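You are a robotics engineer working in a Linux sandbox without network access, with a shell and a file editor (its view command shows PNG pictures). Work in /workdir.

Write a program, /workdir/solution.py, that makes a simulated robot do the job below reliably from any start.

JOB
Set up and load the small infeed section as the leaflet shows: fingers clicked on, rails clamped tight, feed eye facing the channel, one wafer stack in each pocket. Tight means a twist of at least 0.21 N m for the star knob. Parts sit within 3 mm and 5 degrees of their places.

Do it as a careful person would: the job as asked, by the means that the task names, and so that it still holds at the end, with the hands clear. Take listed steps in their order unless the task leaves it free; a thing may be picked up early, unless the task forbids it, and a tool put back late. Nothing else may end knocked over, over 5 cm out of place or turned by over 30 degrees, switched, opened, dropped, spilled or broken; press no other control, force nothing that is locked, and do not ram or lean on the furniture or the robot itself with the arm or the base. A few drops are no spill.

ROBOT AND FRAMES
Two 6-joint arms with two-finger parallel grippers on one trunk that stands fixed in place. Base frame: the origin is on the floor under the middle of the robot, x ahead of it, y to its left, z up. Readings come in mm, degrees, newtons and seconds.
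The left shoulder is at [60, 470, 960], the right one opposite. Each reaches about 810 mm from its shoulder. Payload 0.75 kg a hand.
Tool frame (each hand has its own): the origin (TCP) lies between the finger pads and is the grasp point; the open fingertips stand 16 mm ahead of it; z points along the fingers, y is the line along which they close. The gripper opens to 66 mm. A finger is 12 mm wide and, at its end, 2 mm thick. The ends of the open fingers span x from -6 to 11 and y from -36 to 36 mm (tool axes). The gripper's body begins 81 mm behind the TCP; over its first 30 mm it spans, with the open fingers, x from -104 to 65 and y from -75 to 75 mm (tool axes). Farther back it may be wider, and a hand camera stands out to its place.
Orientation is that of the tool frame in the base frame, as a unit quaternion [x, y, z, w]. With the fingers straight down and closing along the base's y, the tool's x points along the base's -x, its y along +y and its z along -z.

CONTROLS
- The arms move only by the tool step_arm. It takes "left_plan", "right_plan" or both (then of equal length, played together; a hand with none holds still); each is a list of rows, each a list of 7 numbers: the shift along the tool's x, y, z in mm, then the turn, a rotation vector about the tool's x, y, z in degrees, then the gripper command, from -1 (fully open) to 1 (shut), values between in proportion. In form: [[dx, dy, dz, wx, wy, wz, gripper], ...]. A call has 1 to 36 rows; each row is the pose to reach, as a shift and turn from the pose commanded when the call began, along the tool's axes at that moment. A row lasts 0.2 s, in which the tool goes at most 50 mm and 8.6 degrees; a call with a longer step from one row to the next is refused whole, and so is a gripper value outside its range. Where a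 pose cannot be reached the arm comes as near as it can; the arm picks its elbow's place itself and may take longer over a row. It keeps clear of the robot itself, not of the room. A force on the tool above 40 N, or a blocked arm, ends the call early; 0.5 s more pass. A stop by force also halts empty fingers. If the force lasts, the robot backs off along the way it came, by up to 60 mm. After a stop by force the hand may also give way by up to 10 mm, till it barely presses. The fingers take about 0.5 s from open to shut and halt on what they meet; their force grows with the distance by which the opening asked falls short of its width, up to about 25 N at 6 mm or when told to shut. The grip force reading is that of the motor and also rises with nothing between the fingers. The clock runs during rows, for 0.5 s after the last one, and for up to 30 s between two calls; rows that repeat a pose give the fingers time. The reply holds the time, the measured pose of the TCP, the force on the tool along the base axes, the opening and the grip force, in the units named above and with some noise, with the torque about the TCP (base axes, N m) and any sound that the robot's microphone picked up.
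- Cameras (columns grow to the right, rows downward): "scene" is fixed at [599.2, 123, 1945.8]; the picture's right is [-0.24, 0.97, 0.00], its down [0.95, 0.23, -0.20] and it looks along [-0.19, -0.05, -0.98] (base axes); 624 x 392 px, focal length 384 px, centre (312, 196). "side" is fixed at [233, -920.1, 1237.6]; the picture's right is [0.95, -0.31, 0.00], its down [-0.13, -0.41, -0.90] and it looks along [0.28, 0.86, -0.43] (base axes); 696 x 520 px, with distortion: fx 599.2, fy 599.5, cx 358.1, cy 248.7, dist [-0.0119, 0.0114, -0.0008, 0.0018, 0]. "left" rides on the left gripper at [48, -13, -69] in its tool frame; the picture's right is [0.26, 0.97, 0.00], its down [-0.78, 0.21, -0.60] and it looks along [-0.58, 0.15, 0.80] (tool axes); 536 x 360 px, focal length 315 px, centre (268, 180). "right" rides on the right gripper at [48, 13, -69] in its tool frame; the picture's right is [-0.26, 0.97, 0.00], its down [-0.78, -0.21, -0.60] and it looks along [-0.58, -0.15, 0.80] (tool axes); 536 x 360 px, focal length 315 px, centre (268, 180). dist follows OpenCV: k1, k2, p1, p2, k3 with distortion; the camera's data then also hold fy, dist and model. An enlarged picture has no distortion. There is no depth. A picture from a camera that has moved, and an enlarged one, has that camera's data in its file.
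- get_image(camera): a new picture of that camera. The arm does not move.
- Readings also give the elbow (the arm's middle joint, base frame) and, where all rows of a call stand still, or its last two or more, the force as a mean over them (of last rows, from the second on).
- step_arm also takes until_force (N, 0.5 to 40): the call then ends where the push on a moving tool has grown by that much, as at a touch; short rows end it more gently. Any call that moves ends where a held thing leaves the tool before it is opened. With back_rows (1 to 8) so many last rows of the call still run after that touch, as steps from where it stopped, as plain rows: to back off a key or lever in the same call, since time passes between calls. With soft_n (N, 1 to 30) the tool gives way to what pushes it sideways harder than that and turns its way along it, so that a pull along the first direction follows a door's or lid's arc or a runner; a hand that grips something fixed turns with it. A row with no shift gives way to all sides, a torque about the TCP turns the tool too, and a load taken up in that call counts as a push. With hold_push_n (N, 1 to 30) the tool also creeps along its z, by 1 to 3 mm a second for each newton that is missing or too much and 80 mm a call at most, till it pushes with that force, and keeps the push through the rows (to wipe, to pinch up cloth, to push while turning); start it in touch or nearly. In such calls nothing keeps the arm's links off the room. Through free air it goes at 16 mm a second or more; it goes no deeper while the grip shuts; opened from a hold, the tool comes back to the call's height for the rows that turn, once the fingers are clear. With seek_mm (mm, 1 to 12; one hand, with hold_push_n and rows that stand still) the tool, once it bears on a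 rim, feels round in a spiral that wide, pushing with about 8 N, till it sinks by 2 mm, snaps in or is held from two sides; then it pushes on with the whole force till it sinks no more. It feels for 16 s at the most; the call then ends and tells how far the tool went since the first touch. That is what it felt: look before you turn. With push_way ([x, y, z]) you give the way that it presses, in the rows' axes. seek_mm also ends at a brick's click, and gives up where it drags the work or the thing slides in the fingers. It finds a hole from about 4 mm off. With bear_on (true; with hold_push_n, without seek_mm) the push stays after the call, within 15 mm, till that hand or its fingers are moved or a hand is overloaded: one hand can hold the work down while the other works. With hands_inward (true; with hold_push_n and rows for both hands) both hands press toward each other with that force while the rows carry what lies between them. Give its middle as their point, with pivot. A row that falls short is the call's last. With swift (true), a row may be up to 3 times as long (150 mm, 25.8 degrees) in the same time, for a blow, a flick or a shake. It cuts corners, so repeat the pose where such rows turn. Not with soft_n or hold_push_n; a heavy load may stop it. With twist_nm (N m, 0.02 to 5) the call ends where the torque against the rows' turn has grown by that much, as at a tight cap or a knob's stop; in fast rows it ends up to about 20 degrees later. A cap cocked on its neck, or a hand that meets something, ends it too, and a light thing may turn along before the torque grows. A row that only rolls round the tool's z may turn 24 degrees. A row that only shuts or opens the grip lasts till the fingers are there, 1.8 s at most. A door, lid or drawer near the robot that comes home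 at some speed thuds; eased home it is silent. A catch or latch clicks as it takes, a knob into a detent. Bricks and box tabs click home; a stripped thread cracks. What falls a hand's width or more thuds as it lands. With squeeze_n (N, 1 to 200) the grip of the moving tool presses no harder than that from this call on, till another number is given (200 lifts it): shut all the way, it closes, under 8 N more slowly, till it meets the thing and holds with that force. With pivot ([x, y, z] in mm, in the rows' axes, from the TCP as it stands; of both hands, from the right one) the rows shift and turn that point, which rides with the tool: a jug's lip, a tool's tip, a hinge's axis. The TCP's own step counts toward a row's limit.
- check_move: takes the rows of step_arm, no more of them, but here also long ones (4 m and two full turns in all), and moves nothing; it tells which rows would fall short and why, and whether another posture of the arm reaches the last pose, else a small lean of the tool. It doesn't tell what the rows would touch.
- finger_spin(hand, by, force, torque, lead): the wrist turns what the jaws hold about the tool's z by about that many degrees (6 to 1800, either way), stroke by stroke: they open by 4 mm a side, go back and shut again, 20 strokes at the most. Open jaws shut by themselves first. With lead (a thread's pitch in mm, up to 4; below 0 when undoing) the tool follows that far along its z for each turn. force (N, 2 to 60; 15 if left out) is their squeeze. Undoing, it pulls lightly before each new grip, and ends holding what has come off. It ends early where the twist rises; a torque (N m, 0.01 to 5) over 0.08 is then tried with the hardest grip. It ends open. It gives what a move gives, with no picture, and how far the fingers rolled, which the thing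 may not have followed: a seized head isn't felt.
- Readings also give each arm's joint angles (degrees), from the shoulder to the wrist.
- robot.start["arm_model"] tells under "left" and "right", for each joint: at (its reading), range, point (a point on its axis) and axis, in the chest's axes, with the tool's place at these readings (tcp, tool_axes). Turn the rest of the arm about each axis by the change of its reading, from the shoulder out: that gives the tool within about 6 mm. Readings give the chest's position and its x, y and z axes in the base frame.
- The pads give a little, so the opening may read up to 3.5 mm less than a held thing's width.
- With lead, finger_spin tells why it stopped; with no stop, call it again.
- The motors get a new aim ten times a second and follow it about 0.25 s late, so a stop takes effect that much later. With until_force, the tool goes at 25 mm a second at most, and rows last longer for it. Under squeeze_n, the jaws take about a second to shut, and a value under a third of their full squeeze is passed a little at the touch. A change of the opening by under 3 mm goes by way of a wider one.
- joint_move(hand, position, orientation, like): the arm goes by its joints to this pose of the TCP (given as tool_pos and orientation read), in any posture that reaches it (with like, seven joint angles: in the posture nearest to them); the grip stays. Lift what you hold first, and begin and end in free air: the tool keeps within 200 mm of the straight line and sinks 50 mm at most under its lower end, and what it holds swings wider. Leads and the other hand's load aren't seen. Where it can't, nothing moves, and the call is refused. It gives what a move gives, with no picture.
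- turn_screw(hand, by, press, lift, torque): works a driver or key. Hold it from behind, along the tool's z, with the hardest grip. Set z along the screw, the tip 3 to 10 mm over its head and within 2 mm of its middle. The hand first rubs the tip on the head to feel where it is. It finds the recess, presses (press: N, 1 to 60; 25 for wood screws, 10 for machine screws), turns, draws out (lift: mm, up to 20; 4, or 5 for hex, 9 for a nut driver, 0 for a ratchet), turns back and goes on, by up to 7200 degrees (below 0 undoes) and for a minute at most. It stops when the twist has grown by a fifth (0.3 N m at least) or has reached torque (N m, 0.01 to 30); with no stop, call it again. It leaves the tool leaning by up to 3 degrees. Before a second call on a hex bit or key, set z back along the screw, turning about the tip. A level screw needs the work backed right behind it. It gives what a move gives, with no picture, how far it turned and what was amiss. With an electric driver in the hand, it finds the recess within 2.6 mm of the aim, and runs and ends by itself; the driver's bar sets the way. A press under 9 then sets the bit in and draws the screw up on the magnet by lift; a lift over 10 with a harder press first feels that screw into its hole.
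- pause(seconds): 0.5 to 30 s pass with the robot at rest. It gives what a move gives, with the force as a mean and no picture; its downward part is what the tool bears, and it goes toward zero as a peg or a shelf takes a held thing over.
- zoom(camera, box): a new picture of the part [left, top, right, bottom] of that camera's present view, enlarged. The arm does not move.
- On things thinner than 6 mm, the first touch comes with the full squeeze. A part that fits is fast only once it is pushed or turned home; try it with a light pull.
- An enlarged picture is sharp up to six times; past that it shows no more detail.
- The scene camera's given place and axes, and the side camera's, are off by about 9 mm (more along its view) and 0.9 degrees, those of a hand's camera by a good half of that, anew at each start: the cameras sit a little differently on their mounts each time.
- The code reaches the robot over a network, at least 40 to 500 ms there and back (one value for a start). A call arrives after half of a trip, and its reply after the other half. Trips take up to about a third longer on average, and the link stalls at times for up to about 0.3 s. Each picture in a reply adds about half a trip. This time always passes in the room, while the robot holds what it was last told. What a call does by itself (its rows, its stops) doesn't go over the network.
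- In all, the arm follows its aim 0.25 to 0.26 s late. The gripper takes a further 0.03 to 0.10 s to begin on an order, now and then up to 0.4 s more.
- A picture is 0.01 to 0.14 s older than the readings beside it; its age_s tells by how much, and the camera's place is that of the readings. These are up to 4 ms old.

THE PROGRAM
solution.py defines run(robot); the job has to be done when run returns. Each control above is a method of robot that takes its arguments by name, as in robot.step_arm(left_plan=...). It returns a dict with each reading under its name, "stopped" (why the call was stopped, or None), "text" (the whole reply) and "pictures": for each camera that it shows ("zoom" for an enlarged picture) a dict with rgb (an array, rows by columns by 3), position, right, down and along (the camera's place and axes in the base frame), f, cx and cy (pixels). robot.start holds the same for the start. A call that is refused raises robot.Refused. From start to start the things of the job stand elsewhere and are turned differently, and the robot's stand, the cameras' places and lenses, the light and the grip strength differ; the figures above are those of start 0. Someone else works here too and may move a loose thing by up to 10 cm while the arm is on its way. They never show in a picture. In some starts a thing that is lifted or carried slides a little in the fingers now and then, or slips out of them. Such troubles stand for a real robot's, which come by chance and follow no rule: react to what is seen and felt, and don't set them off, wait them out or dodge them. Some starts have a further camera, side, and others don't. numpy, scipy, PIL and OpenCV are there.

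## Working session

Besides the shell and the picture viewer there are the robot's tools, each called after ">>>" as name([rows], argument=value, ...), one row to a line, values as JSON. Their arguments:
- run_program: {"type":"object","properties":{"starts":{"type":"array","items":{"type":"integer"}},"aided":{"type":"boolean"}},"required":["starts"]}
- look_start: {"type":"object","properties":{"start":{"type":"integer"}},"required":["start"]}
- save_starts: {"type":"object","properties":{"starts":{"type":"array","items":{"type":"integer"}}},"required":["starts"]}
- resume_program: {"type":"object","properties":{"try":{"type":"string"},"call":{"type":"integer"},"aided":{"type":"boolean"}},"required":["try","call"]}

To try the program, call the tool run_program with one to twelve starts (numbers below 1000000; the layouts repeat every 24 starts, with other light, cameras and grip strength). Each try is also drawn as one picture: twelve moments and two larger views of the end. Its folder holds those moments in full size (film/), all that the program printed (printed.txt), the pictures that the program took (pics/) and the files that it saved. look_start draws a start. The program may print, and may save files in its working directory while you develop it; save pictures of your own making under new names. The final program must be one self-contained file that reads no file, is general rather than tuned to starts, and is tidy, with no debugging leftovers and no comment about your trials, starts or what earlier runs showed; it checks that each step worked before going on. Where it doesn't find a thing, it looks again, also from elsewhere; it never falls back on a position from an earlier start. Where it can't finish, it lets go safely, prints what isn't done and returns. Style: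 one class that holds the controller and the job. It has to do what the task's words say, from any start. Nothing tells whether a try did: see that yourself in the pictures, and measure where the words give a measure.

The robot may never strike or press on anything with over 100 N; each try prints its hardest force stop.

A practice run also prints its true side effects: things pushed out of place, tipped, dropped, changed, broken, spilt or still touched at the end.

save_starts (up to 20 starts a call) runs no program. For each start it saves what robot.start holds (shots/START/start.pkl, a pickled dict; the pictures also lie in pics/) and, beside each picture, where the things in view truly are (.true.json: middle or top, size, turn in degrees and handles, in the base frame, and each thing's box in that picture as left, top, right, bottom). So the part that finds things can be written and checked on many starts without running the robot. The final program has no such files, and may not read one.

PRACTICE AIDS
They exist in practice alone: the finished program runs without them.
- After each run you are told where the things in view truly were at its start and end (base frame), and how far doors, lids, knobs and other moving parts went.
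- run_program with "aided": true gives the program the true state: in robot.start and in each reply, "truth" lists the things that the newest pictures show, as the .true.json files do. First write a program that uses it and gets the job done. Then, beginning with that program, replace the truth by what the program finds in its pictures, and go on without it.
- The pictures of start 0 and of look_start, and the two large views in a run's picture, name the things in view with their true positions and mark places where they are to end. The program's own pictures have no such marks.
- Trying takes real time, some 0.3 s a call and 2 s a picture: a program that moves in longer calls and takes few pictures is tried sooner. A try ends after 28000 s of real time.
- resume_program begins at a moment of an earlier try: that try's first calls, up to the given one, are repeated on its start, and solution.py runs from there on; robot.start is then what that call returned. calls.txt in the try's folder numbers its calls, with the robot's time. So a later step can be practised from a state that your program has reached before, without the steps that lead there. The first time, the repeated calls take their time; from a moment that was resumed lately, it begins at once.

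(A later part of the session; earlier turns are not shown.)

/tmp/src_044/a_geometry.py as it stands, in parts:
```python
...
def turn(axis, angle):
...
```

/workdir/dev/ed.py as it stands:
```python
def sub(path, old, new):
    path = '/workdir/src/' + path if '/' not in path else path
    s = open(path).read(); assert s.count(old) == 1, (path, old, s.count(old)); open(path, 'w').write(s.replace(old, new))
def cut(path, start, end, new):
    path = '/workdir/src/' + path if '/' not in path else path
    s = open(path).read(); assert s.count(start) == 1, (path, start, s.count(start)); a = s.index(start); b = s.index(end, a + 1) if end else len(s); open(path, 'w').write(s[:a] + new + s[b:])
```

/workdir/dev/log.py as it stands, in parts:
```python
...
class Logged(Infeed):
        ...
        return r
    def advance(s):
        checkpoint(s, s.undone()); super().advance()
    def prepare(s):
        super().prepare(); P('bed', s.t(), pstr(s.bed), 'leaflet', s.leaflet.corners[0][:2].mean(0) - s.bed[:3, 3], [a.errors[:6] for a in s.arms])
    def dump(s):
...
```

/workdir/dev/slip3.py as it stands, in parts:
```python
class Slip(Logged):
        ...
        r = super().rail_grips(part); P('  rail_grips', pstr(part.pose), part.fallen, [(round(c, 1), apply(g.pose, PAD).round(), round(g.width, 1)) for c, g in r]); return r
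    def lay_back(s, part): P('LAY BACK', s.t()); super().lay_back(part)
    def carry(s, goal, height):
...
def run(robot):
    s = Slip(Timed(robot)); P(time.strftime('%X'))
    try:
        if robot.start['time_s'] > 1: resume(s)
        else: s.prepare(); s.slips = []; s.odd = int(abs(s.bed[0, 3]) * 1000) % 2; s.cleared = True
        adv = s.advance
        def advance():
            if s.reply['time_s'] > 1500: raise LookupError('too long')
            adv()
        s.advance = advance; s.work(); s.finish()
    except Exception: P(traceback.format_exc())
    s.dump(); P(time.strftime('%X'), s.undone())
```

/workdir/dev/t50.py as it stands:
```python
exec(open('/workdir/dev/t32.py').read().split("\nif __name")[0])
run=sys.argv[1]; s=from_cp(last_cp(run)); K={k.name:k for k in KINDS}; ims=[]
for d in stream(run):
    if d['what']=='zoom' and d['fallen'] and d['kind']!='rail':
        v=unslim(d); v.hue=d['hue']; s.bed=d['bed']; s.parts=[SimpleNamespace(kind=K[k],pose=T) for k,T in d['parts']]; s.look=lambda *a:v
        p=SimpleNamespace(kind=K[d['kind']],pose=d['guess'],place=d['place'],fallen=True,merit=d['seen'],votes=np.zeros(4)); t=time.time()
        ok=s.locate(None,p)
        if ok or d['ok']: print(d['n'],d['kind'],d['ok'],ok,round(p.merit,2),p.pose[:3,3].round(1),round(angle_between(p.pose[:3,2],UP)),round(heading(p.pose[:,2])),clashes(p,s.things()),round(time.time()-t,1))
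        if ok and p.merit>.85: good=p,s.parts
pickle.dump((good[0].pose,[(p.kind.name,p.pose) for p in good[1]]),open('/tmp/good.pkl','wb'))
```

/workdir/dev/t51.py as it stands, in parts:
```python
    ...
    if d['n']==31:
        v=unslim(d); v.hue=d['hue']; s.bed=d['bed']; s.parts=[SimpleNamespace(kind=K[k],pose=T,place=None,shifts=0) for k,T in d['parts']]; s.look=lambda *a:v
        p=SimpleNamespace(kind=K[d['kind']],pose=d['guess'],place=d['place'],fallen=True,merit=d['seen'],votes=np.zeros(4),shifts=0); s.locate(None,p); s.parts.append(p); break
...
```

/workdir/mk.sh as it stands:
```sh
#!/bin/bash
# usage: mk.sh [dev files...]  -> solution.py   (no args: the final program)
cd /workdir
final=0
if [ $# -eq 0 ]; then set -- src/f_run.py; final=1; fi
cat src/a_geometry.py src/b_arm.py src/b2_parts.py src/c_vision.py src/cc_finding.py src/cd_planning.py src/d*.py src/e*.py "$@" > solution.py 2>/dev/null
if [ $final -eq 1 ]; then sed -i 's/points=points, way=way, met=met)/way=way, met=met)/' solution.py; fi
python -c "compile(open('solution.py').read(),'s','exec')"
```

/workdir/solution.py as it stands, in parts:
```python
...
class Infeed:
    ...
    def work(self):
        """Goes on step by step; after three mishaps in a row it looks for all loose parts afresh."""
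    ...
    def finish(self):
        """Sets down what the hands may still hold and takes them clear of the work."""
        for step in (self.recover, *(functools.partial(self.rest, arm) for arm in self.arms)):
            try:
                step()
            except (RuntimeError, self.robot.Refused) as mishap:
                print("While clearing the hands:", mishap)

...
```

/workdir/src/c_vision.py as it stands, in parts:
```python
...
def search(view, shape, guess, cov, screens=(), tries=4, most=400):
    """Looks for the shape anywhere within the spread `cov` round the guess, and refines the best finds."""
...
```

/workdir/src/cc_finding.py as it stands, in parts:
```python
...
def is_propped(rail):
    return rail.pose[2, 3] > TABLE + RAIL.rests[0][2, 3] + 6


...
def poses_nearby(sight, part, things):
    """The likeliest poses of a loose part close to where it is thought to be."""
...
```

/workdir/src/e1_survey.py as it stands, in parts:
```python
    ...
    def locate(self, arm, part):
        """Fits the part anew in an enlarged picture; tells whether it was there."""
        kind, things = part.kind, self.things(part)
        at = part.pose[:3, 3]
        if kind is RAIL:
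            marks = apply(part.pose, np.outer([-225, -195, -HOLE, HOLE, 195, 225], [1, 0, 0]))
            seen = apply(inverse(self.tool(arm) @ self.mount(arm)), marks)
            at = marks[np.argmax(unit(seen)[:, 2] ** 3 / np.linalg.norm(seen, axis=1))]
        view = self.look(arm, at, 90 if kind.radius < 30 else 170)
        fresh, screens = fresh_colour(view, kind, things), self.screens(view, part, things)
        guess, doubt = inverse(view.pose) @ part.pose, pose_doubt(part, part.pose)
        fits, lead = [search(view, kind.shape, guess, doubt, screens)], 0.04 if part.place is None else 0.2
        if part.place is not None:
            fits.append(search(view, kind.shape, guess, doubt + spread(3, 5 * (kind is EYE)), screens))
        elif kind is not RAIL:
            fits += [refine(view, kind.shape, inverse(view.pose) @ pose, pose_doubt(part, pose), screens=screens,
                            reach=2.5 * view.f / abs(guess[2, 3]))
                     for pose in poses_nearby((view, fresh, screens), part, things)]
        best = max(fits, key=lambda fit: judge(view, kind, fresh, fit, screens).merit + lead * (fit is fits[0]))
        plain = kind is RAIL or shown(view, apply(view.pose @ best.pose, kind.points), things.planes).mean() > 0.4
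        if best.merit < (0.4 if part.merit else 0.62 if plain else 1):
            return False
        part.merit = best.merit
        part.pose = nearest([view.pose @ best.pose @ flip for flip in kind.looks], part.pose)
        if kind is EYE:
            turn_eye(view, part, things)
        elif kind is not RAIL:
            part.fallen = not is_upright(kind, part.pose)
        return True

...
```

```bash
cd /workdir && tail -22 runs/054_start145/out.txt | cut -c1-170; for d in runs/054*; do grep "Error" $d/out.txt | cut -c1-100; done | uniq -c
```

```text
   locate v029 l finger True merit 0.92 sup 0.92 n 214 [317.2 398.8 764.7] yaw 8.6 tilt 0.0 moved [-0.9  2.4  0. ] TRUE d [ 0.2 -0.2  0.7] 0.6 t0  
bed [93 228] [506.1 -19.6 740.4] yaw 0.1 tilt 0.0 leaflet [188.2  -23.    -0.24] [array([ 0.04,  0.12, -0.37, -0.19,  0.37,  3.99]), array([-0.38,  0.16, -0.33,  0.91,  0
Traceback (most recent call last):
  File "solution.py", line 2260, in run
    s.advance = advance; s.work(); s.finish()
                         ~~~~~~^^
  File "solution.py", line 2096, in work
    self.advance()
    ~~~~~~~~~~~~^^
  File "solution.py", line 2259, in advance
    adv()
    ~~~^^
  File "solution.py", line 2230, in advance
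    checkpoint(s, s.undone()); super().advance()
    ~~~~~~~~~~^^^^^^^^^^^^^^^
  File "solution.py", line 2141, in checkpoint
    pickle.dump({k: v for k, v in s.__dict__.items() if k not in ('robot', 'data', 'ground')}, open(f'cp_{s.robot.n}.pkl', 'wb')); P('CHECKPOINT', tag, s.robot.n, s.reply
    ~~~~~~~~~~~^^^^^^^^^^^^^^^^^^^^^^^^^^^^^^^^^^^^^^^^^^^^^^^^^^^^^^^^^^^^^^^^^^^^^^^^^^^^^^^^^^^^^^^^^^^^^^^^^^^^^^^^^^^^^^^^^^
AttributeError: Can't get local object 'run.<locals>.advance'

({'joint_move': (5, 2), 'step_arm': (36, 67), 'get_image': (26, 14), 'pause': (3, 2), 'zoom': (23, 16)}, 168, 31) [93 228] 412 MB
07:22:37 ['2 x rail not in place']
      8 AttributeError: Can't get local object 'run.<locals>.advance'
```

```bash
cd /workdir && python - <<'EOF'
t=open('dev/slip3.py').read()
a=t.index("adv = s.advance"); b=t.index("s.work(); s.finish()")
t=t[:a]+t[b:]
t=t.replace("    def lay_back", "    def advance(s):\n        if s.reply['time_s'] > 1500: raise LookupError('too long')\n        super().advance()\n    def lay_back")
open('dev/slip3.py','w').write(t)
EOF
./mk.sh dev/debug.py dev/log.py dev/slip3.py; tail -22 solution.py | cut -c1-150; grep -n "def pose_of" -A6 src/a_geometry.py
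```

```text
        r = super().rail_grips(part); P('  rail_grips', pstr(part.pose), part.fallen, [(round(c, 1), apply(g.pose, PAD).round(), round(g.width, 1)) fo
    def advance(s):
        if s.reply['time_s'] > 1500: raise LookupError('too long')
        super().advance()
    def lay_back(s, part): P('LAY BACK', s.t()); super().lay_back(part)
    def carry(s, goal, height):
        arms = s.holders(); n = len(s.open_places(RAIL))
        if len(arms) == 2 and n not in s.slips:
            s.slips.append(n); a = s.arms[(n + s.odd) % 2]
            lane = s.tools_for(lifted(goal, RAIL_LANE)); s.glide([(each, lifted(s.tool(each), tool[2, 3])) for each, tool in lane], 10)
            f = s.dice.uniform(.35, 1) if n == 1 else .3 + (abs(s.bed[1, 3]) * 100) % 1 * .7; s.glide([(each, pose_of((1 - f) * s.tool(each)[:3, 3] + 
            part, a.part = a.part, None; s.set_jaws([a], 66, 3); a.part = part; P('SLIP', a.name, s.t())
            s.set_jaws([a], 0, 3); s.check_holds()
        super().carry(goal, height)
def run(robot):
    s = Slip(Timed(robot)); P(time.strftime('%X'))
    try:
        if robot.start['time_s'] > 1: resume(s)
        else: s.prepare(); s.slips = []; s.odd = int(abs(s.bed[0, 3]) * 1000) % 2; s.cleared = True
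        s.work(); s.finish()
    except Exception: P(traceback.format_exc())
    s.dump(); P(time.strftime('%X'), s.undone())
47:def pose_of(position, axes):
48-    pose = shift(*position)
49-    pose[:3, :3] = axes[:3, :3]
50-    return pose
51-
52-
53-def lifted(pose, height):
```

>>> run_program(starts=[149,145,150,154,159,167], aided=true)

```text
start 149: the program ran to its end; ended at 678 s after 288 calls; force stops 0; side effects: none; picture: runs/055_start149/film.png
truly, at the start (base frame, mm): short guide rail middle [384.0, 113.0, 749.0], turned -94.0 degrees; short guide rail middle [459.0, 26.0, 749.0], turned -90.0 degrees; small wafer stack middle [642.0, -403.0, 764.0], turned -106.0 degrees; small wafer stack middle [434.0, -325.0, 764.0], turned 44.0 degrees; small wafer stack middle [567.0, -387.0, 764.0], turned 101.0 degrees; small wafer stack middle [449.0, -433.0, 764.0], turned -36.0 degrees; small wafer stack middle [661.0, -283.0, 764.0], turned 5.0 degrees; small wafer stack middle [525.0, -306.0, 764.0], turned 22.0 degrees; pusher finger middle [463.0, 351.0, 764.0], turned -135.0 degrees; pusher finger middle [588.0, 348.0, 764.0], turned -114.0 degrees; pusher finger middle [522.0, 311.0, 764.0], turned 49.0 degrees; pusher finger middle [419.0, 410.0, 764.0], turned 26.0 degrees; pusher finger middle [495.0, 401.0, 764.0], turned 97.0 degrees; pusher finger middle [745.0, 331.0, 764.0], turned 59.0 degrees; pusher finger middle [517.0, 165.0, 764.0], turned 135.0 degrees; star knob middle [639.0, 397.0, 753.0], turned -117.0 degrees
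truly, at the end (base frame, mm): short guide rail middle [559.0, 30.0, 795.0], turned -90.0 degrees; short guide rail middle [652.0, 31.0, 795.0], turned -90.0 degrees; small wafer stack middle [642.0, -403.0, 764.0], turned -106.0 degrees; small wafer stack middle [434.0, -325.0, 764.0], turned 44.0 degrees; small wafer stack middle [567.0, -387.0, 764.0], turned 101.0 degrees; small wafer stack middle [449.0, -433.0, 764.0], turned -36.0 degrees; small wafer stack middle [661.0, -283.0, 764.0], turned 5.0 degrees; small wafer stack middle [525.0, -306.0, 764.0], turned 22.0 degrees; pusher finger middle [463.0, 351.0, 764.0], turned -135.0 degrees; pusher finger middle [588.0, 348.0, 764.0], turned -114.0 degrees; pusher finger middle [522.0, 311.0, 764.0], turned 49.0 degrees; pusher finger middle [419.0, 410.0, 764.0], turned 26.0 degrees; pusher finger middle [495.0, 401.0, 764.0], turned 97.0 degrees; pusher finger middle [745.0, 331.0, 764.0], turned 59.0 degrees; pusher finger middle [517.0, 165.0, 764.0], turned 135.0 degrees; star knob middle [639.0, 397.0, 753.0], turned -117.0 degrees

start 145: the program ran to its end; ended at 531 s after 220 calls; force stops 0; side effects: none; picture: runs/055_start145/film.png
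truly, at the start (base frame, mm): short guide rail middle [301.0, -14.0, 749.0], turned -91.0 degrees; short guide rail middle [370.0, -16.0, 749.0], turned -90.0 degrees; small wafer stack middle [306.0, -524.0, 764.0], turned 66.0 degrees; small wafer stack middle [496.0, -342.0, 764.0], turned 104.0 degrees; small wafer stack middle [633.0, -380.0, 764.0], turned 158.0 degrees; small wafer stack middle [633.0, -135.0, 764.0], turned -68.0 degrees; small wafer stack middle [411.0, -540.0, 764.0], turned 174.0 degrees; small wafer stack middle [390.0, -396.0, 764.0], turned -9.0 degrees; pusher finger middle [672.0, 379.0, 764.0], turned -78.0 degrees; pusher finger middle [609.0, 334.0, 764.0], turned 101.0 degrees; pusher finger middle [508.0, 286.0, 764.0], turned 22.0 degrees; pusher finger middle [579.0, 380.0, 764.0], turned -4.0 degrees; pusher finger middle [317.0, 399.0, 764.0], turned 8.0 degrees; pusher finger middle [369.0, 392.0, 764.0], turned -72.0 degrees; pusher finger middle [448.0, 393.0, 764.0], turned 75.0 degrees; star knob middle [492.0, 331.0, 753.0], turned -83.0 degrees
truly, at the end (base frame, mm): short guide rail middle [459.0, -20.0, 795.0], turned -90.0 degrees; short guide rail middle [552.0, -20.0, 795.0], turned -90.0 degrees; small wafer stack middle [306.0, -524.0, 764.0], turned 66.0 degrees; small wafer stack middle [496.0, -342.0, 764.0], turned 104.0 degrees; small wafer stack middle [633.0, -380.0, 764.0], turned 158.0 degrees; small wafer stack middle [633.0, -135.0, 764.0], turned -68.0 degrees; small wafer stack middle [411.0, -540.0, 764.0], turned 174.0 degrees; small wafer stack middle [390.0, -396.0, 764.0], turned -9.0 degrees; pusher finger middle [672.0, 379.0, 764.0], turned -78.0 degrees; pusher finger middle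 [609.0, 334.0, 764.0], turned 101.0 degrees; pusher finger middle [508.0, 286.0, 764.0], turned 22.0 degrees; pusher finger middle [579.0, 380.0, 764.0], turned -4.0 degrees; pusher finger middle [317.0, 399.0, 764.0], turned 8.0 degrees; pusher finger middle [369.0, 392.0, 764.0], turned -72.0 degrees; pusher finger middle [448.0, 393.0, 764.0], turned 75.0 degrees; star knob middle [492.0, 331.0, 753.0], turned -83.0 degrees

start 150: the program ran to its end; ended at 751 s after 298 calls; force stops 0; side effects: none; picture: runs/055_start150/film.png
truly, at the start (base frame, mm): short guide rail middle [271.0, -31.0, 749.0], turned -92.0 degrees; short guide rail middle [371.0, -101.0, 749.0], turned -90.0 degrees; small wafer stack middle [319.0, -418.0, 764.0], turned -24.0 degrees; small wafer stack middle [291.0, -550.0, 764.0], turned -59.0 degrees; small wafer stack middle [720.0, -446.0, 764.0], turned 161.0 degrees; small wafer stack middle [378.0, -538.0, 764.0], turned 98.0 degrees; small wafer stack middle [480.0, -536.0, 764.0], turned 73.0 degrees; small wafer stack middle [477.0, -426.0, 764.0], turned -174.0 degrees; pusher finger middle [267.0, 434.0, 764.0], turned 110.0 degrees; pusher finger middle [482.0, 262.0, 764.0], turned 62.0 degrees; pusher finger middle [416.0, 357.0, 764.0], turned -121.0 degrees; pusher finger middle [371.0, 268.0, 764.0], turned -161.0 degrees; pusher finger middle [553.0, 429.0, 764.0], turned -110.0 degrees; pusher finger middle [507.0, 464.0, 764.0], turned 118.0 degrees; pusher finger middle [352.0, 377.0, 764.0], turned -162.0 degrees; star knob middle [644.0, 153.0, 753.0], turned -56.0 degrees
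truly, at the end (base frame, mm): short guide rail middle [459.0, -70.0, 795.0], turned -90.0 degrees; short guide rail middle [551.0, -69.0, 795.0], turned -90.0 degrees; small wafer stack middle [319.0, -418.0, 764.0], turned -24.0 degrees; small wafer stack middle [291.0, -550.0, 764.0], turned -59.0 degrees; small wafer stack middle [720.0, -446.0, 764.0], turned 161.0 degrees; small wafer stack middle [378.0, -538.0, 764.0], turned 98.0 degrees; small wafer stack middle [480.0, -536.0, 764.0], turned 73.0 degrees; small wafer stack middle [477.0, -426.0, 764.0], turned -174.0 degrees; pusher finger middle [267.0, 434.0, 764.0], turned 110.0 degrees; pusher finger middle [482.0, 262.0, 764.0], turned 62.0 degrees; pusher finger middle [416.0, 357.0, 764.0], turned -121.0 degrees; pusher finger middle [371.0, 268.0, 764.0], turned -161.0 degrees; pusher finger middle [553.0, 429.0, 764.0], turned -110.0 degrees; pusher finger middle [507.0, 464.0, 764.0], turned 118.0 degrees; pusher finger middle [352.0, 377.0, 764.0], turned -162.0 degrees; star knob middle [644.0, 153.0, 753.0], turned -56.0 degrees

start 154: the program ran to its end; ended at 999 s after 349 calls; force stops 2, the hardest at 40 N; side effects: none; picture: runs/055_start154/film.png
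truly, at the start (base frame, mm): short guide rail middle [342.0, 124.0, 749.0], turned -91.0 degrees; short guide rail middle [425.0, 6.0, 749.0], turned -94.0 degrees; small wafer stack middle [730.0, -346.0, 764.0], turned 113.0 degrees; small wafer stack middle [404.0, -295.0, 764.0], turned 33.0 degrees; small wafer stack middle [444.0, -378.0, 764.0], turned 0.0 degrees; small wafer stack middle [539.0, -349.0, 764.0], turned 163.0 degrees; small wafer stack middle [522.0, -254.0, 764.0], turned -104.0 degrees; small wafer stack middle [648.0, -237.0, 764.0], turned 152.0 degrees; pusher finger middle [755.0, 368.0, 764.0], turned 30.0 degrees; pusher finger middle [354.0, 572.0, 764.0], turned -63.0 degrees; pusher finger middle [543.0, 554.0, 764.0], turned -7.0 degrees; pusher finger middle [418.0, 363.0, 764.0], turned 154.0 degrees; pusher finger middle [631.0, 534.0, 764.0], turned -46.0 degrees; pusher finger middle [540.0, 389.0, 764.0], turned 60.0 degrees; pusher finger middle [286.0, 215.0, 764.0], turned -108.0 degrees; star knob middle [488.0, 481.0, 753.0], turned 38.0 degrees
truly, at the end (base frame, mm): short guide rail middle [601.0, 80.0, 795.0], turned -90.0 degrees; short guide rail middle [509.0, 79.0, 795.0], turned -90.0 degrees; small wafer stack middle [730.0, -346.0, 764.0], turned 113.0 degrees; small wafer stack middle [404.0, -295.0, 764.0], turned 33.0 degrees; small wafer stack middle [444.0, -378.0, 764.0], turned 0.0 degrees; small wafer stack middle [539.0, -349.0, 764.0], turned 163.0 degrees; small wafer stack middle [522.0, -254.0, 764.0], turned -104.0 degrees; small wafer stack middle [648.0, -237.0, 764.0], turned 152.0 degrees; pusher finger middle [755.0, 368.0, 764.0], turned 30.0 degrees; pusher finger middle [354.0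, 572.0, 764.0], turned -63.0 degrees; pusher finger middle [543.0, 554.0, 764.0], turned -7.0 degrees; pusher finger middle [418.0, 363.0, 764.0], turned 154.0 degrees; pusher finger middle [631.0, 534.0, 764.0], turned -46.0 degrees; pusher finger middle [540.0, 389.0, 764.0], turned 60.0 degrees; pusher finger middle [286.0, 215.0, 764.0], turned -108.0 degrees; star knob middle [488.0, 481.0, 753.0], turned 38.0 degrees

start 159: the program ran to its end; ended at 1011 s after 347 calls; force stops 0; side effects: none; picture: runs/055_start159/film.png
truly, at the start (base frame, mm): short guide rail middle [282.0, -28.0, 749.0], turned -86.0 degrees; short guide rail middle [373.0, -71.0, 749.0], turned -91.0 degrees; small wafer stack middle [400.0, -420.0, 764.0], turned 167.0 degrees; small wafer stack middle [626.0, -391.0, 764.0], turned -18.0 degrees; small wafer stack middle [318.0, -373.0, 764.0], turned -125.0 degrees; small wafer stack middle [650.0, -307.0, 764.0], turned 57.0 degrees; small wafer stack middle [484.0, -339.0, 764.0], turned -38.0 degrees; small wafer stack middle [296.0, -499.0, 764.0], turned 92.0 degrees; pusher finger middle [316.0, 388.0, 764.0], turned -145.0 degrees; pusher finger middle [483.0, 362.0, 764.0], turned 168.0 degrees; pusher finger middle [529.0, 372.0, 764.0], turned -170.0 degrees; pusher finger middle [316.0, 304.0, 764.0], turned 3.0 degrees; pusher finger middle [714.0, 490.0, 764.0], turned 115.0 degrees; pusher finger middle [524.0, 328.0, 764.0], turned -104.0 degrees; pusher finger middle [649.0, 80.0, 764.0], turned -67.0 degrees; star knob middle [572.0, 445.0, 753.0], turned -178.0 degrees
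truly, at the end (base frame, mm): short guide rail middle [458.0, 31.0, 795.0], turned -90.0 degrees; short guide rail middle [551.0, 30.0, 795.0], turned -90.0 degrees; small wafer stack middle [400.0, -420.0, 764.0], turned 167.0 degrees; small wafer stack middle [626.0, -391.0, 764.0], turned -18.0 degrees; small wafer stack middle [318.0, -373.0, 764.0], turned -125.0 degrees; small wafer stack middle [650.0, -307.0, 764.0], turned 57.0 degrees; small wafer stack middle [484.0, -339.0, 764.0], turned -38.0 degrees; small wafer stack middle [296.0, -499.0, 764.0], turned 92.0 degrees; pusher finger middle [316.0, 388.0, 764.0], turned -145.0 degrees; pusher finger middle [483.0, 362.0, 764.0], turned 168.0 degrees; pusher finger middle [529.0, 372.0, 764.0], turned -170.0 degrees; pusher finger middle [316.0, 304.0, 764.0], turned 3.0 degrees; pusher finger middle [714.0, 490.0, 764.0], turned 115.0 degrees; pusher finger middle [524.0, 328.0, 764.0], turned -104.0 degrees; pusher finger middle [649.0, 80.0, 764.0], turned -67.0 degrees; star knob middle [572.0, 445.0, 753.0], turned -178.0 degrees

start 167: the program ran to its end; ended at 825 s after 286 calls; force stops 0; side effects: none; picture: runs/055_start167/film.png
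truly, at the start (base frame, mm): short guide rail middle [333.0, 180.0, 749.0], turned 86.0 degrees; short guide rail middle [421.0, 264.0, 749.0], turned 92.0 degrees; small wafer stack middle [372.0, -174.0, 764.0], turned -60.0 degrees; small wafer stack middle [328.0, -307.0, 764.0], turned -147.0 degrees; small wafer stack middle [508.0, -327.0, 764.0], turned -176.0 degrees; small wafer stack middle [653.0, -222.0, 764.0], turned -103.0 degrees; small wafer stack middle [550.0, -231.0, 764.0], turned 114.0 degrees; small wafer stack middle [511.0, -126.0, 764.0], turned 92.0 degrees; pusher finger middle [341.0, 588.0, 764.0], turned 138.0 degrees; pusher finger middle [379.0, 632.0, 764.0], turned 79.0 degrees; pusher finger middle [435.0, 549.0, 764.0], turned 131.0 degrees; pusher finger middle [421.0, 604.0, 764.0], turned -75.0 degrees; pusher finger middle [668.0, 271.0, 764.0], turned -143.0 degrees; pusher finger middle [579.0, 707.0, 764.0], turned -167.0 degrees; pusher finger middle [636.0, 553.0, 764.0], turned 74.0 degrees; star knob middle [509.0, 628.0, 753.0], turned 6.0 degrees
truly, at the end (base frame, mm): short guide rail middle [602.0, 180.0, 795.0], turned 90.0 degrees; short guide rail middle [509.0, 180.0, 795.0], turned 90.0 degrees; small wafer stack middle [372.0, -174.0, 764.0], turned -60.0 degrees; small wafer stack middle [328.0, -307.0, 764.0], turned -147.0 degrees; small wafer stack middle [508.0, -327.0, 764.0], turned -176.0 degrees; small wafer stack middle [653.0, -222.0, 764.0], turned -103.0 degrees; small wafer stack middle [550.0, -231.0, 764.0], turned 114.0 degrees; small wafer stack middle [511.0, -126.0, 764.0], turned 92.0 degrees; pusher finger middle [341.0, 588.0, 764.0], turned 138.0 degrees; pusher finger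 middle [379.0, 632.0, 764.0], turned 79.0 degrees; pusher finger middle [435.0, 549.0, 764.0], turned 131.0 degrees; pusher finger middle [421.0, 604.0, 764.0], turned -75.0 degrees; pusher finger middle [668.0, 271.0, 764.0], turned -143.0 degrees; pusher finger middle [579.0, 707.0, 764.0], turned -167.0 degrees; pusher finger middle [636.0, 553.0, 764.0], turned 74.0 degrees; star knob middle [509.0, 628.0, 753.0], turned 6.0 degrees
```

```bash
cd /workdir && for d in runs/055*; do echo $d $(grep -h "FRACTION\|LAY BACK\|PRINT\|Error\|passed its limit" $d/out.txt | sed 's/#### PRINT Trying again: the rail//; s/FRACTION \(....\).*/f\1/; s/.*passed its limit.*/FORCE/' | cut -c1-50 | tr '\n' ';'); done; ./mk.sh; python dev/unused.py; awk 'length>120' solution.py; wc -l solution.py; cp solution.py dev/final_056.py
```

```text
runs/055_start145 f0.55; slipped out of the right hand;f0.78; slipped out of the left hand;
runs/055_start149 f0.69; slipped out of the left hand;LAY BACK [145 375];f0.57; slipped out of the right hand;
runs/055_start150 f0.80; slipped out of the left hand;LAY BACK [178 491];f0.69; slipped out of the right hand;
runs/055_start154 f0.37; slipped out of the right hand;f0.99; slipped out of the left hand;LAY BACK [274 839];FORCE;#### PRINT Trying again: the right hand did not ge;LAY BACK [291 875];FORCE;
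runs/055_start159 f0.79; slipped out of the right hand;LAY BACK [220 715];f0.79; slipped out of the left hand;
runs/055_start167 f0.94; slipped out of the right hand;LAY BACK [155 468];f0.89; slipped out of the left hand;
2122 solution.py
```

```bash
cd /workdir && awk '/FRACTION 0.99/{f=1} f' runs/055_start154/out.txt | grep -v " held\| bed v\| rub\|CHECKP" | sed 's/array//g; s/  */ /g' | cut -c1-180 | head -36
```

```text
FRACTION 0.9991789508928325
SLIP left [186 433]
#### PRINT Trying again: the rail slipped out of the left hand
 withdraw [194 451] [40.8] [(54.0, 53.8)]
 withdraw [196 455] [0.0] [(54.0, 53.5)]
 locate v048 r rail False merit -0.46 sup 0.18 n 190 [418.7 4.8 749.1] yaw 86.0 tilt 0.0 moved [0. 0. 0.] 
 locate v049 r rail False merit -0.26 sup 0.22 n 165 [418.7 4.8 749.1] yaw 86.0 tilt 0.0 moved [0. 0. 0.] 
 scan v050 [205 478] right [499. 12. 967.] missing [0, 1, 0, 0, 0] cpu 6.3
 scan v051 [207 488] right [495. -64. 967.] missing [0, 1, 0, 0, 0] cpu 5.7
 scan v052 [209 498] right [320. 46. 966.] missing [0, 1, 0, 0, 0] cpu 6.0
 scan v053 [211 510] right [292. -34. 980.] missing [0, 1, 0, 0, 0] cpu 5.4
 scan v054 [213 520] right [421. -59. 968.] missing [0, 1, 0, 0, 0] cpu 6.2
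 scan v055 [215 530] right [424. 6. 971.] missing [0, 1, 0, 0, 0] cpu 5.5
 locate v057 r rail False merit 0.34 sup 0.47 n 175 [449.4 32. 788.7] yaw 78.0 tilt 9.0 moved [0. 0. 0.] TRUE d [-0.6 27. 7.7] -1.0 t26 
 scan v056 [218 539] right [436. 32. 982.] missing [0, 1, 0, 0, 0] cpu 6.6
 locate v059 r rail False merit 0.60 sup 0.62 n 205 [444.6 -32.2 787.8] yaw 79.5 tilt 4.0 moved [0. 0. 0.] TRUE d [ -5.4 -37.2 6.8] 0.5 t26 
 scan v058 [221 551] right [492. -92. 967.] missing [0, 1, 0, 0, 0] cpu 6.7
 locate v061 r rail False merit 0.34 sup 0.41 n 229 [434.7 -65.7 773.8] yaw 85.5 tilt 6.0 moved [0. 0. 0.] 
 scan v060 [224 564] right [ 511. -481. 1041.] missing [0, 1, 0, 0, 0] cpu 7.0
 locate v063 r rail False merit 0.39 sup 0.44 n 160 [459.6 48.3 793.7] yaw 81.0 tilt 0.0 moved [0. 0. 0.] 
 scan v062 [227 576] right [ 532. -154. 1061.] missing [0, 1, 0, 0, 0] cpu 7.0
 scan v064 [230 593] left [ 329. 297. 1058.] missing [0, 1, 0, 0, 0] cpu 6.9
 scan v065 [232 606] left [ 487. 278. 1054.] missing [0, 1, 0, 0, 0] cpu 6.5
 scan v066 [235 621] right [ 313. -360. 1064.] missing [0, 1, 0, 0, 0] cpu 5.8
 scan v067 [237 633] right [ 631. -432. 1058.] missing [0, 1, 0, 0, 0] cpu 5.5
 scan v068 [239 644] right [ 428. 38. 1012.] missing [0, 1, 0, 0, 0] cpu 5.8
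 scan v069 [242 660] left [ 331. 475. 1059.] missing [0, 1, 0, 0, 0] cpu 6.5
 locate v071 l rail False merit 0.04 sup 0.77 n 26 [449.1 1.7 786.1] yaw 76.5 tilt 9.0 moved [0. 0. 0.] TRUE d [-0.9 -3.3 5.1] -2.5 t26 
 scan v070 [245 674] left [ 616. 369. 1030.] missing [0, 1, 0, 0, 0] cpu 7.2
 locate v073 l rail False merit 0.30 sup 0.75 n 146 [444. -8. 782.] yaw 78.0 tilt 8.0 moved [0. 0. 0.] TRUE d [ -6. -13. 1.] -1.0 t26 
 scan v072 [248 685] left [ 525. 163. 1061.] missing [0, 1, 0, 0, 0] cpu 6.7
 scan v074 [250 697] left [ 557. 549. 1046.] missing [0, 1, 0, 0, 0] cpu 6.9
 scan v075 [252 709] left [ 308. 603. 1047.] missing [0, 1, 0, 0, 0] cpu 6.5
 scan v076 [255 726] right [ 546. -265. 1056.] missing [0, 1, 0, 0, 0] cpu 5.3
 scan v077 [257 738] right [ 393. -164. 1065.] missing [0, 1, 0, 0, 0] cpu 5.5
 scan v078 [259 750] right [ 617. -271. 1059.] missing [0, 1, 0, 0, 0] cpu 5.7
```

```bash
cd /workdir && awk '/scan v078/{f=1} f' runs/055_start154/out.txt | grep -v " held\| bed v\| rub\|CHECKP\|scan v" | sed 's/array//g; s/  */ /g' | cut -c1-170 | head -24
```

```text
 locate v080 r rail False merit 0.55 sup 0.55 n 174 [469. 48.6 793.5] yaw 84.0 tilt 0.0 moved [0. 0. 0.] 
 locate v085 l rail True merit 0.99 sup 0.99 n 163 [443. 4.4 778.8] yaw 79.1 tilt 19.2 moved [ 4.3 11.8 0.8] TRUE d [-7. -0.6 -2.2] 0.1 t26 
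 rail_grips [443. 4.4 778.8] yaw 79.1 tilt 19.2 True [(np.float64(3.3), ([195., 0., 4.]), 40.0), (np.float64(3.2), ([-195., 0., 4.]), 40.0)]
 rail_grips [443. 4.4 778.8] yaw 79.1 tilt 19.2 True [(np.float64(3.3), ([195., 0., 4.]), 40.0), (np.float64(3.2), ([-195., 0., 4.]), 40.0)]
 rail_grips [443. 4.4 778.8] yaw 79.1 tilt 19.2 True [(np.float64(3.3), ([195., 0., 4.]), 40.0), (np.float64(3.2), ([-195., 0., 4.]), 40.0)]
LAY BACK [274 839]
 locate v086 r rail True merit 0.86 sup 0.86 n 105 [447.4 6.9 778.3] yaw 79.4 tilt 25.8 moved [ 4.4 2.6 -0.5] TRUE d [-2.6 1.9 -2.7] 0.4 t26 
 ! [278 849] ['stopped in row 4 (right hand): the force on the tool passed its limit at 40 N (the readings are from after the stop); the commanded pose is now the me']
 take [288 864] [(45.1, 0.1, ([-12.5, -6.9, -13.4, 0.6, -1.7, 0.7]))]
#### PRINT Trying again: the right hand did not get round the rail
 withdraw [290 868] [45.1] [(54.0, 54.0)]
 rail_grips [447.4 6.9 778.3] yaw 79.4 tilt 25.8 True [(np.float64(4.1), ([195., 0., 4.]), 40.0), (np.float64(4.0), ([-195., 0., 4.]), 40.0)]
 rail_grips [447.4 6.9 778.3] yaw 79.4 tilt 25.8 True [(np.float64(4.1), ([195., 0., 4.]), 40.0), (np.float64(4.0), ([-195., 0., 4.]), 40.0)]
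 rail_grips [447.4 6.9 778.3] yaw 79.4 tilt 25.8 True [(np.float64(4.1), ([195., 0., 4.]), 40.0), (np.float64(4.0), ([-195., 0., 4.]), 40.0)]
LAY BACK [291 875]
 locate v087 r rail True merit 0.93 sup 0.93 n 161 [450.6 10.1 781.5] yaw 80.0 tilt 28.9 moved [3.1 3.2 3.2] TRUE d [-4.4 0.1 -0.5] 0.0 t29 
 take [298 892] [(39.8, 21.1, ([-0.7, -0.7, -1. , 0.2, 0. , 0. ]))]
 ! [299 895] ['stopped in row 9 (right hand): the force on the tool passed its limit at 40 N (the readings are from after the stop); the commanded pose is now the me']
 withdraw [311 915] [39.8] [(50.0, 49.9)]
 rail_grips [419.8 3.8 748.4] yaw 86.0 tilt 0.0 False [(np.float64(6.6), ([117., 0., 4.]), 40.0), (np.float64(1.3), ([-225., 0., 4.]), 40.0)]
 rail_grips [419.8 3.8 748.4] yaw 86.0 tilt 0.0 False [(np.float64(6.6), ([117., 0., 4.]), 40.0), (np.float64(1.3), ([-225., 0., 4.]), 40.0)]
 rail_grips [419.8 3.8 748.4] yaw 86.0 tilt 0.0 False [(np.float64(6.6), ([117., 0., 4.]), 40.0), (np.float64(1.3), ([-225., 0., 4.]), 40.0)]
 locate v088 l rail True merit 0.99 sup 0.99 n 114 [420.6 1. 748.7] yaw 85.3 tilt 0.0 moved [ 0.9 -2.8 0.3] TRUE d [-6.4 -1. -0.3] -0.7 t0 
 locate v089 r rail True merit 0.92 sup 0.92 n 178 [421.3 1.4 748.6] yaw 85.5 tilt 0.0 moved [ 0.6 0.4 -0.1] TRUE d [-5.7 -0.6 -0.4] -0.5 t0 
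```

```bash
cd /workdir && cat > /tmp/e.py <<'EOF'
exec(open('/workdir/dev/ed.py').read())
sub('e1_survey.py', '''                     for pose in poses_nearby((view, fresh, screens), part, things)]
''', '''                     for pose in poses_nearby((view, fresh, screens), part, things)]
        elif is_propped(part):
            fits += [search(view, kind.shape, guess @ turn("x", roll), doubt, screens) for roll in (-22, 22)]
''')
EOF
python /tmp/e.py; sed "s/ and d\['kind'\]!='rail'/ and d['kind']=='rail'/; s/if ok or d\['ok'\]: print/print/; /^pickle.dump/d" dev/t50.py > dev/t57.py; for r in 055_start154 055_start159 055_start150; do python dev/t57.py $r; done
```

```text
Traceback (most recent call last):
  File "/workdir/dev/t57.py", line 7, in <module>
    ok=s.locate(None,p)
  File "cls", line 407, in locate
  File "cls", line 47, in tool
AttributeError: 'NoneType' object has no attribute 'joints'
Traceback (most recent call last):
  File "/workdir/dev/t57.py", line 7, in <module>
    ok=s.locate(None,p)
  File "cls", line 407, in locate
  File "cls", line 47, in tool
AttributeError: 'NoneType' object has no attribute 'joints'
Traceback (most recent call last):
  File "/workdir/dev/t57.py", line 7, in <module>
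    ok=s.locate(None,p)
  File "cls", line 407, in locate
  File "cls", line 47, in tool
AttributeError: 'NoneType' object has no attribute 'joints'
```

```bash
cd /workdir && sed -i 's/s.look=lambda \*a:v/s.look=lambda *a:v; s.tool=lambda a:v.pose; s.mount=lambda a:shift()/' dev/t57.py; for r in 055_start154 055_start159 055_start150; do python dev/t57.py $r; echo; done
```

```text
57 rail False True 0.67 [447.8  27.9 788.3] 9 -86 False 1.0
59 rail False False 0.0 [444.6 -32.2 787.8] 4 -100 False 1.0
61 rail False False 0.0 [434.7 -65.7 773.8] 6 86 False 1.0
63 rail False False 0.0 [459.6  48.3 793.7] 0 0 False 1.0
71 rail False False 0.0 [449.1   1.7 786.1] 9 -104 False 0.8
73 rail False False 0.0 [444.  -8. 782.] 8 -102 False 1.0
80 rail False False 0.0 [469.   48.6 793.5] 0 0 False 1.0
85 rail True True 0.99 [443.    4.4 778.8] 19 -170 False 0.9
86 rail True True 0.86 [447.4   6.9 778.3] 26 -177 False 0.9
87 rail True True 0.93 [450.6  10.1 781.5] 29 -179 False 0.8

43 rail False False 0.0 [366.  -86.9 767.3] 0 0 False 1.0
48 rail False False 0.0 [425.9 -46.8 794.6] 0 0 False 1.1
51 rail False False 0.0 [380.9 -46.9 767.3] 0 0 False 1.0
59 rail False False 0.0 [365.8 -52.1 767.3] 0 0 False 1.0
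72 rail True True 0.82 [390.6  -3.7 786.7] 13 175 False 1.0
73 rail True True 0.96 [392.2  -4.2 785.5] 13 179 False 1.0

52 rail True True 0.97 [381.1 -59.6 785.1] 9 -151 False 0.9
53 rail True True 0.85 [381.7 -61.5 783.1] 13 -179 False 0.9
```

```bash
cd /workdir && cat > /tmp/e.py <<'EOF'
exec(open('/workdir/dev/ed.py').read())
sub('e1_survey.py', '''        elif is_propped(part):
            fits += [search(view, kind.shape, guess @ turn("x", roll), doubt, screens) for roll in (-22, 22)]
''', '')
EOF
python /tmp/e.py; ./mk.sh; cmp solution.py dev/final_056.py && echo same; grep -n "^class \|open(\|pickle\|truth" solution.py; tail -14 solution.py; df -h /workdir | tail -1
```

```text
same
1002:class Infeed:
            except (RuntimeError, self.robot.Refused) as mishap:
                print("While clearing the hands:", mishap)


def run(robot):
    job = Infeed(robot)
    try:
        job.prepare()
        job.work()
    except (LookupError, RuntimeError, robot.Refused) as mishap:
        print("Stopped:", mishap)
    finally:
        job.finish()
    print("Not done: " + "; ".join(job.undone()) if job.undone() else "The infeed section is set up and loaded.")
/dev/vda        252G   27G   55G  33% /
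```

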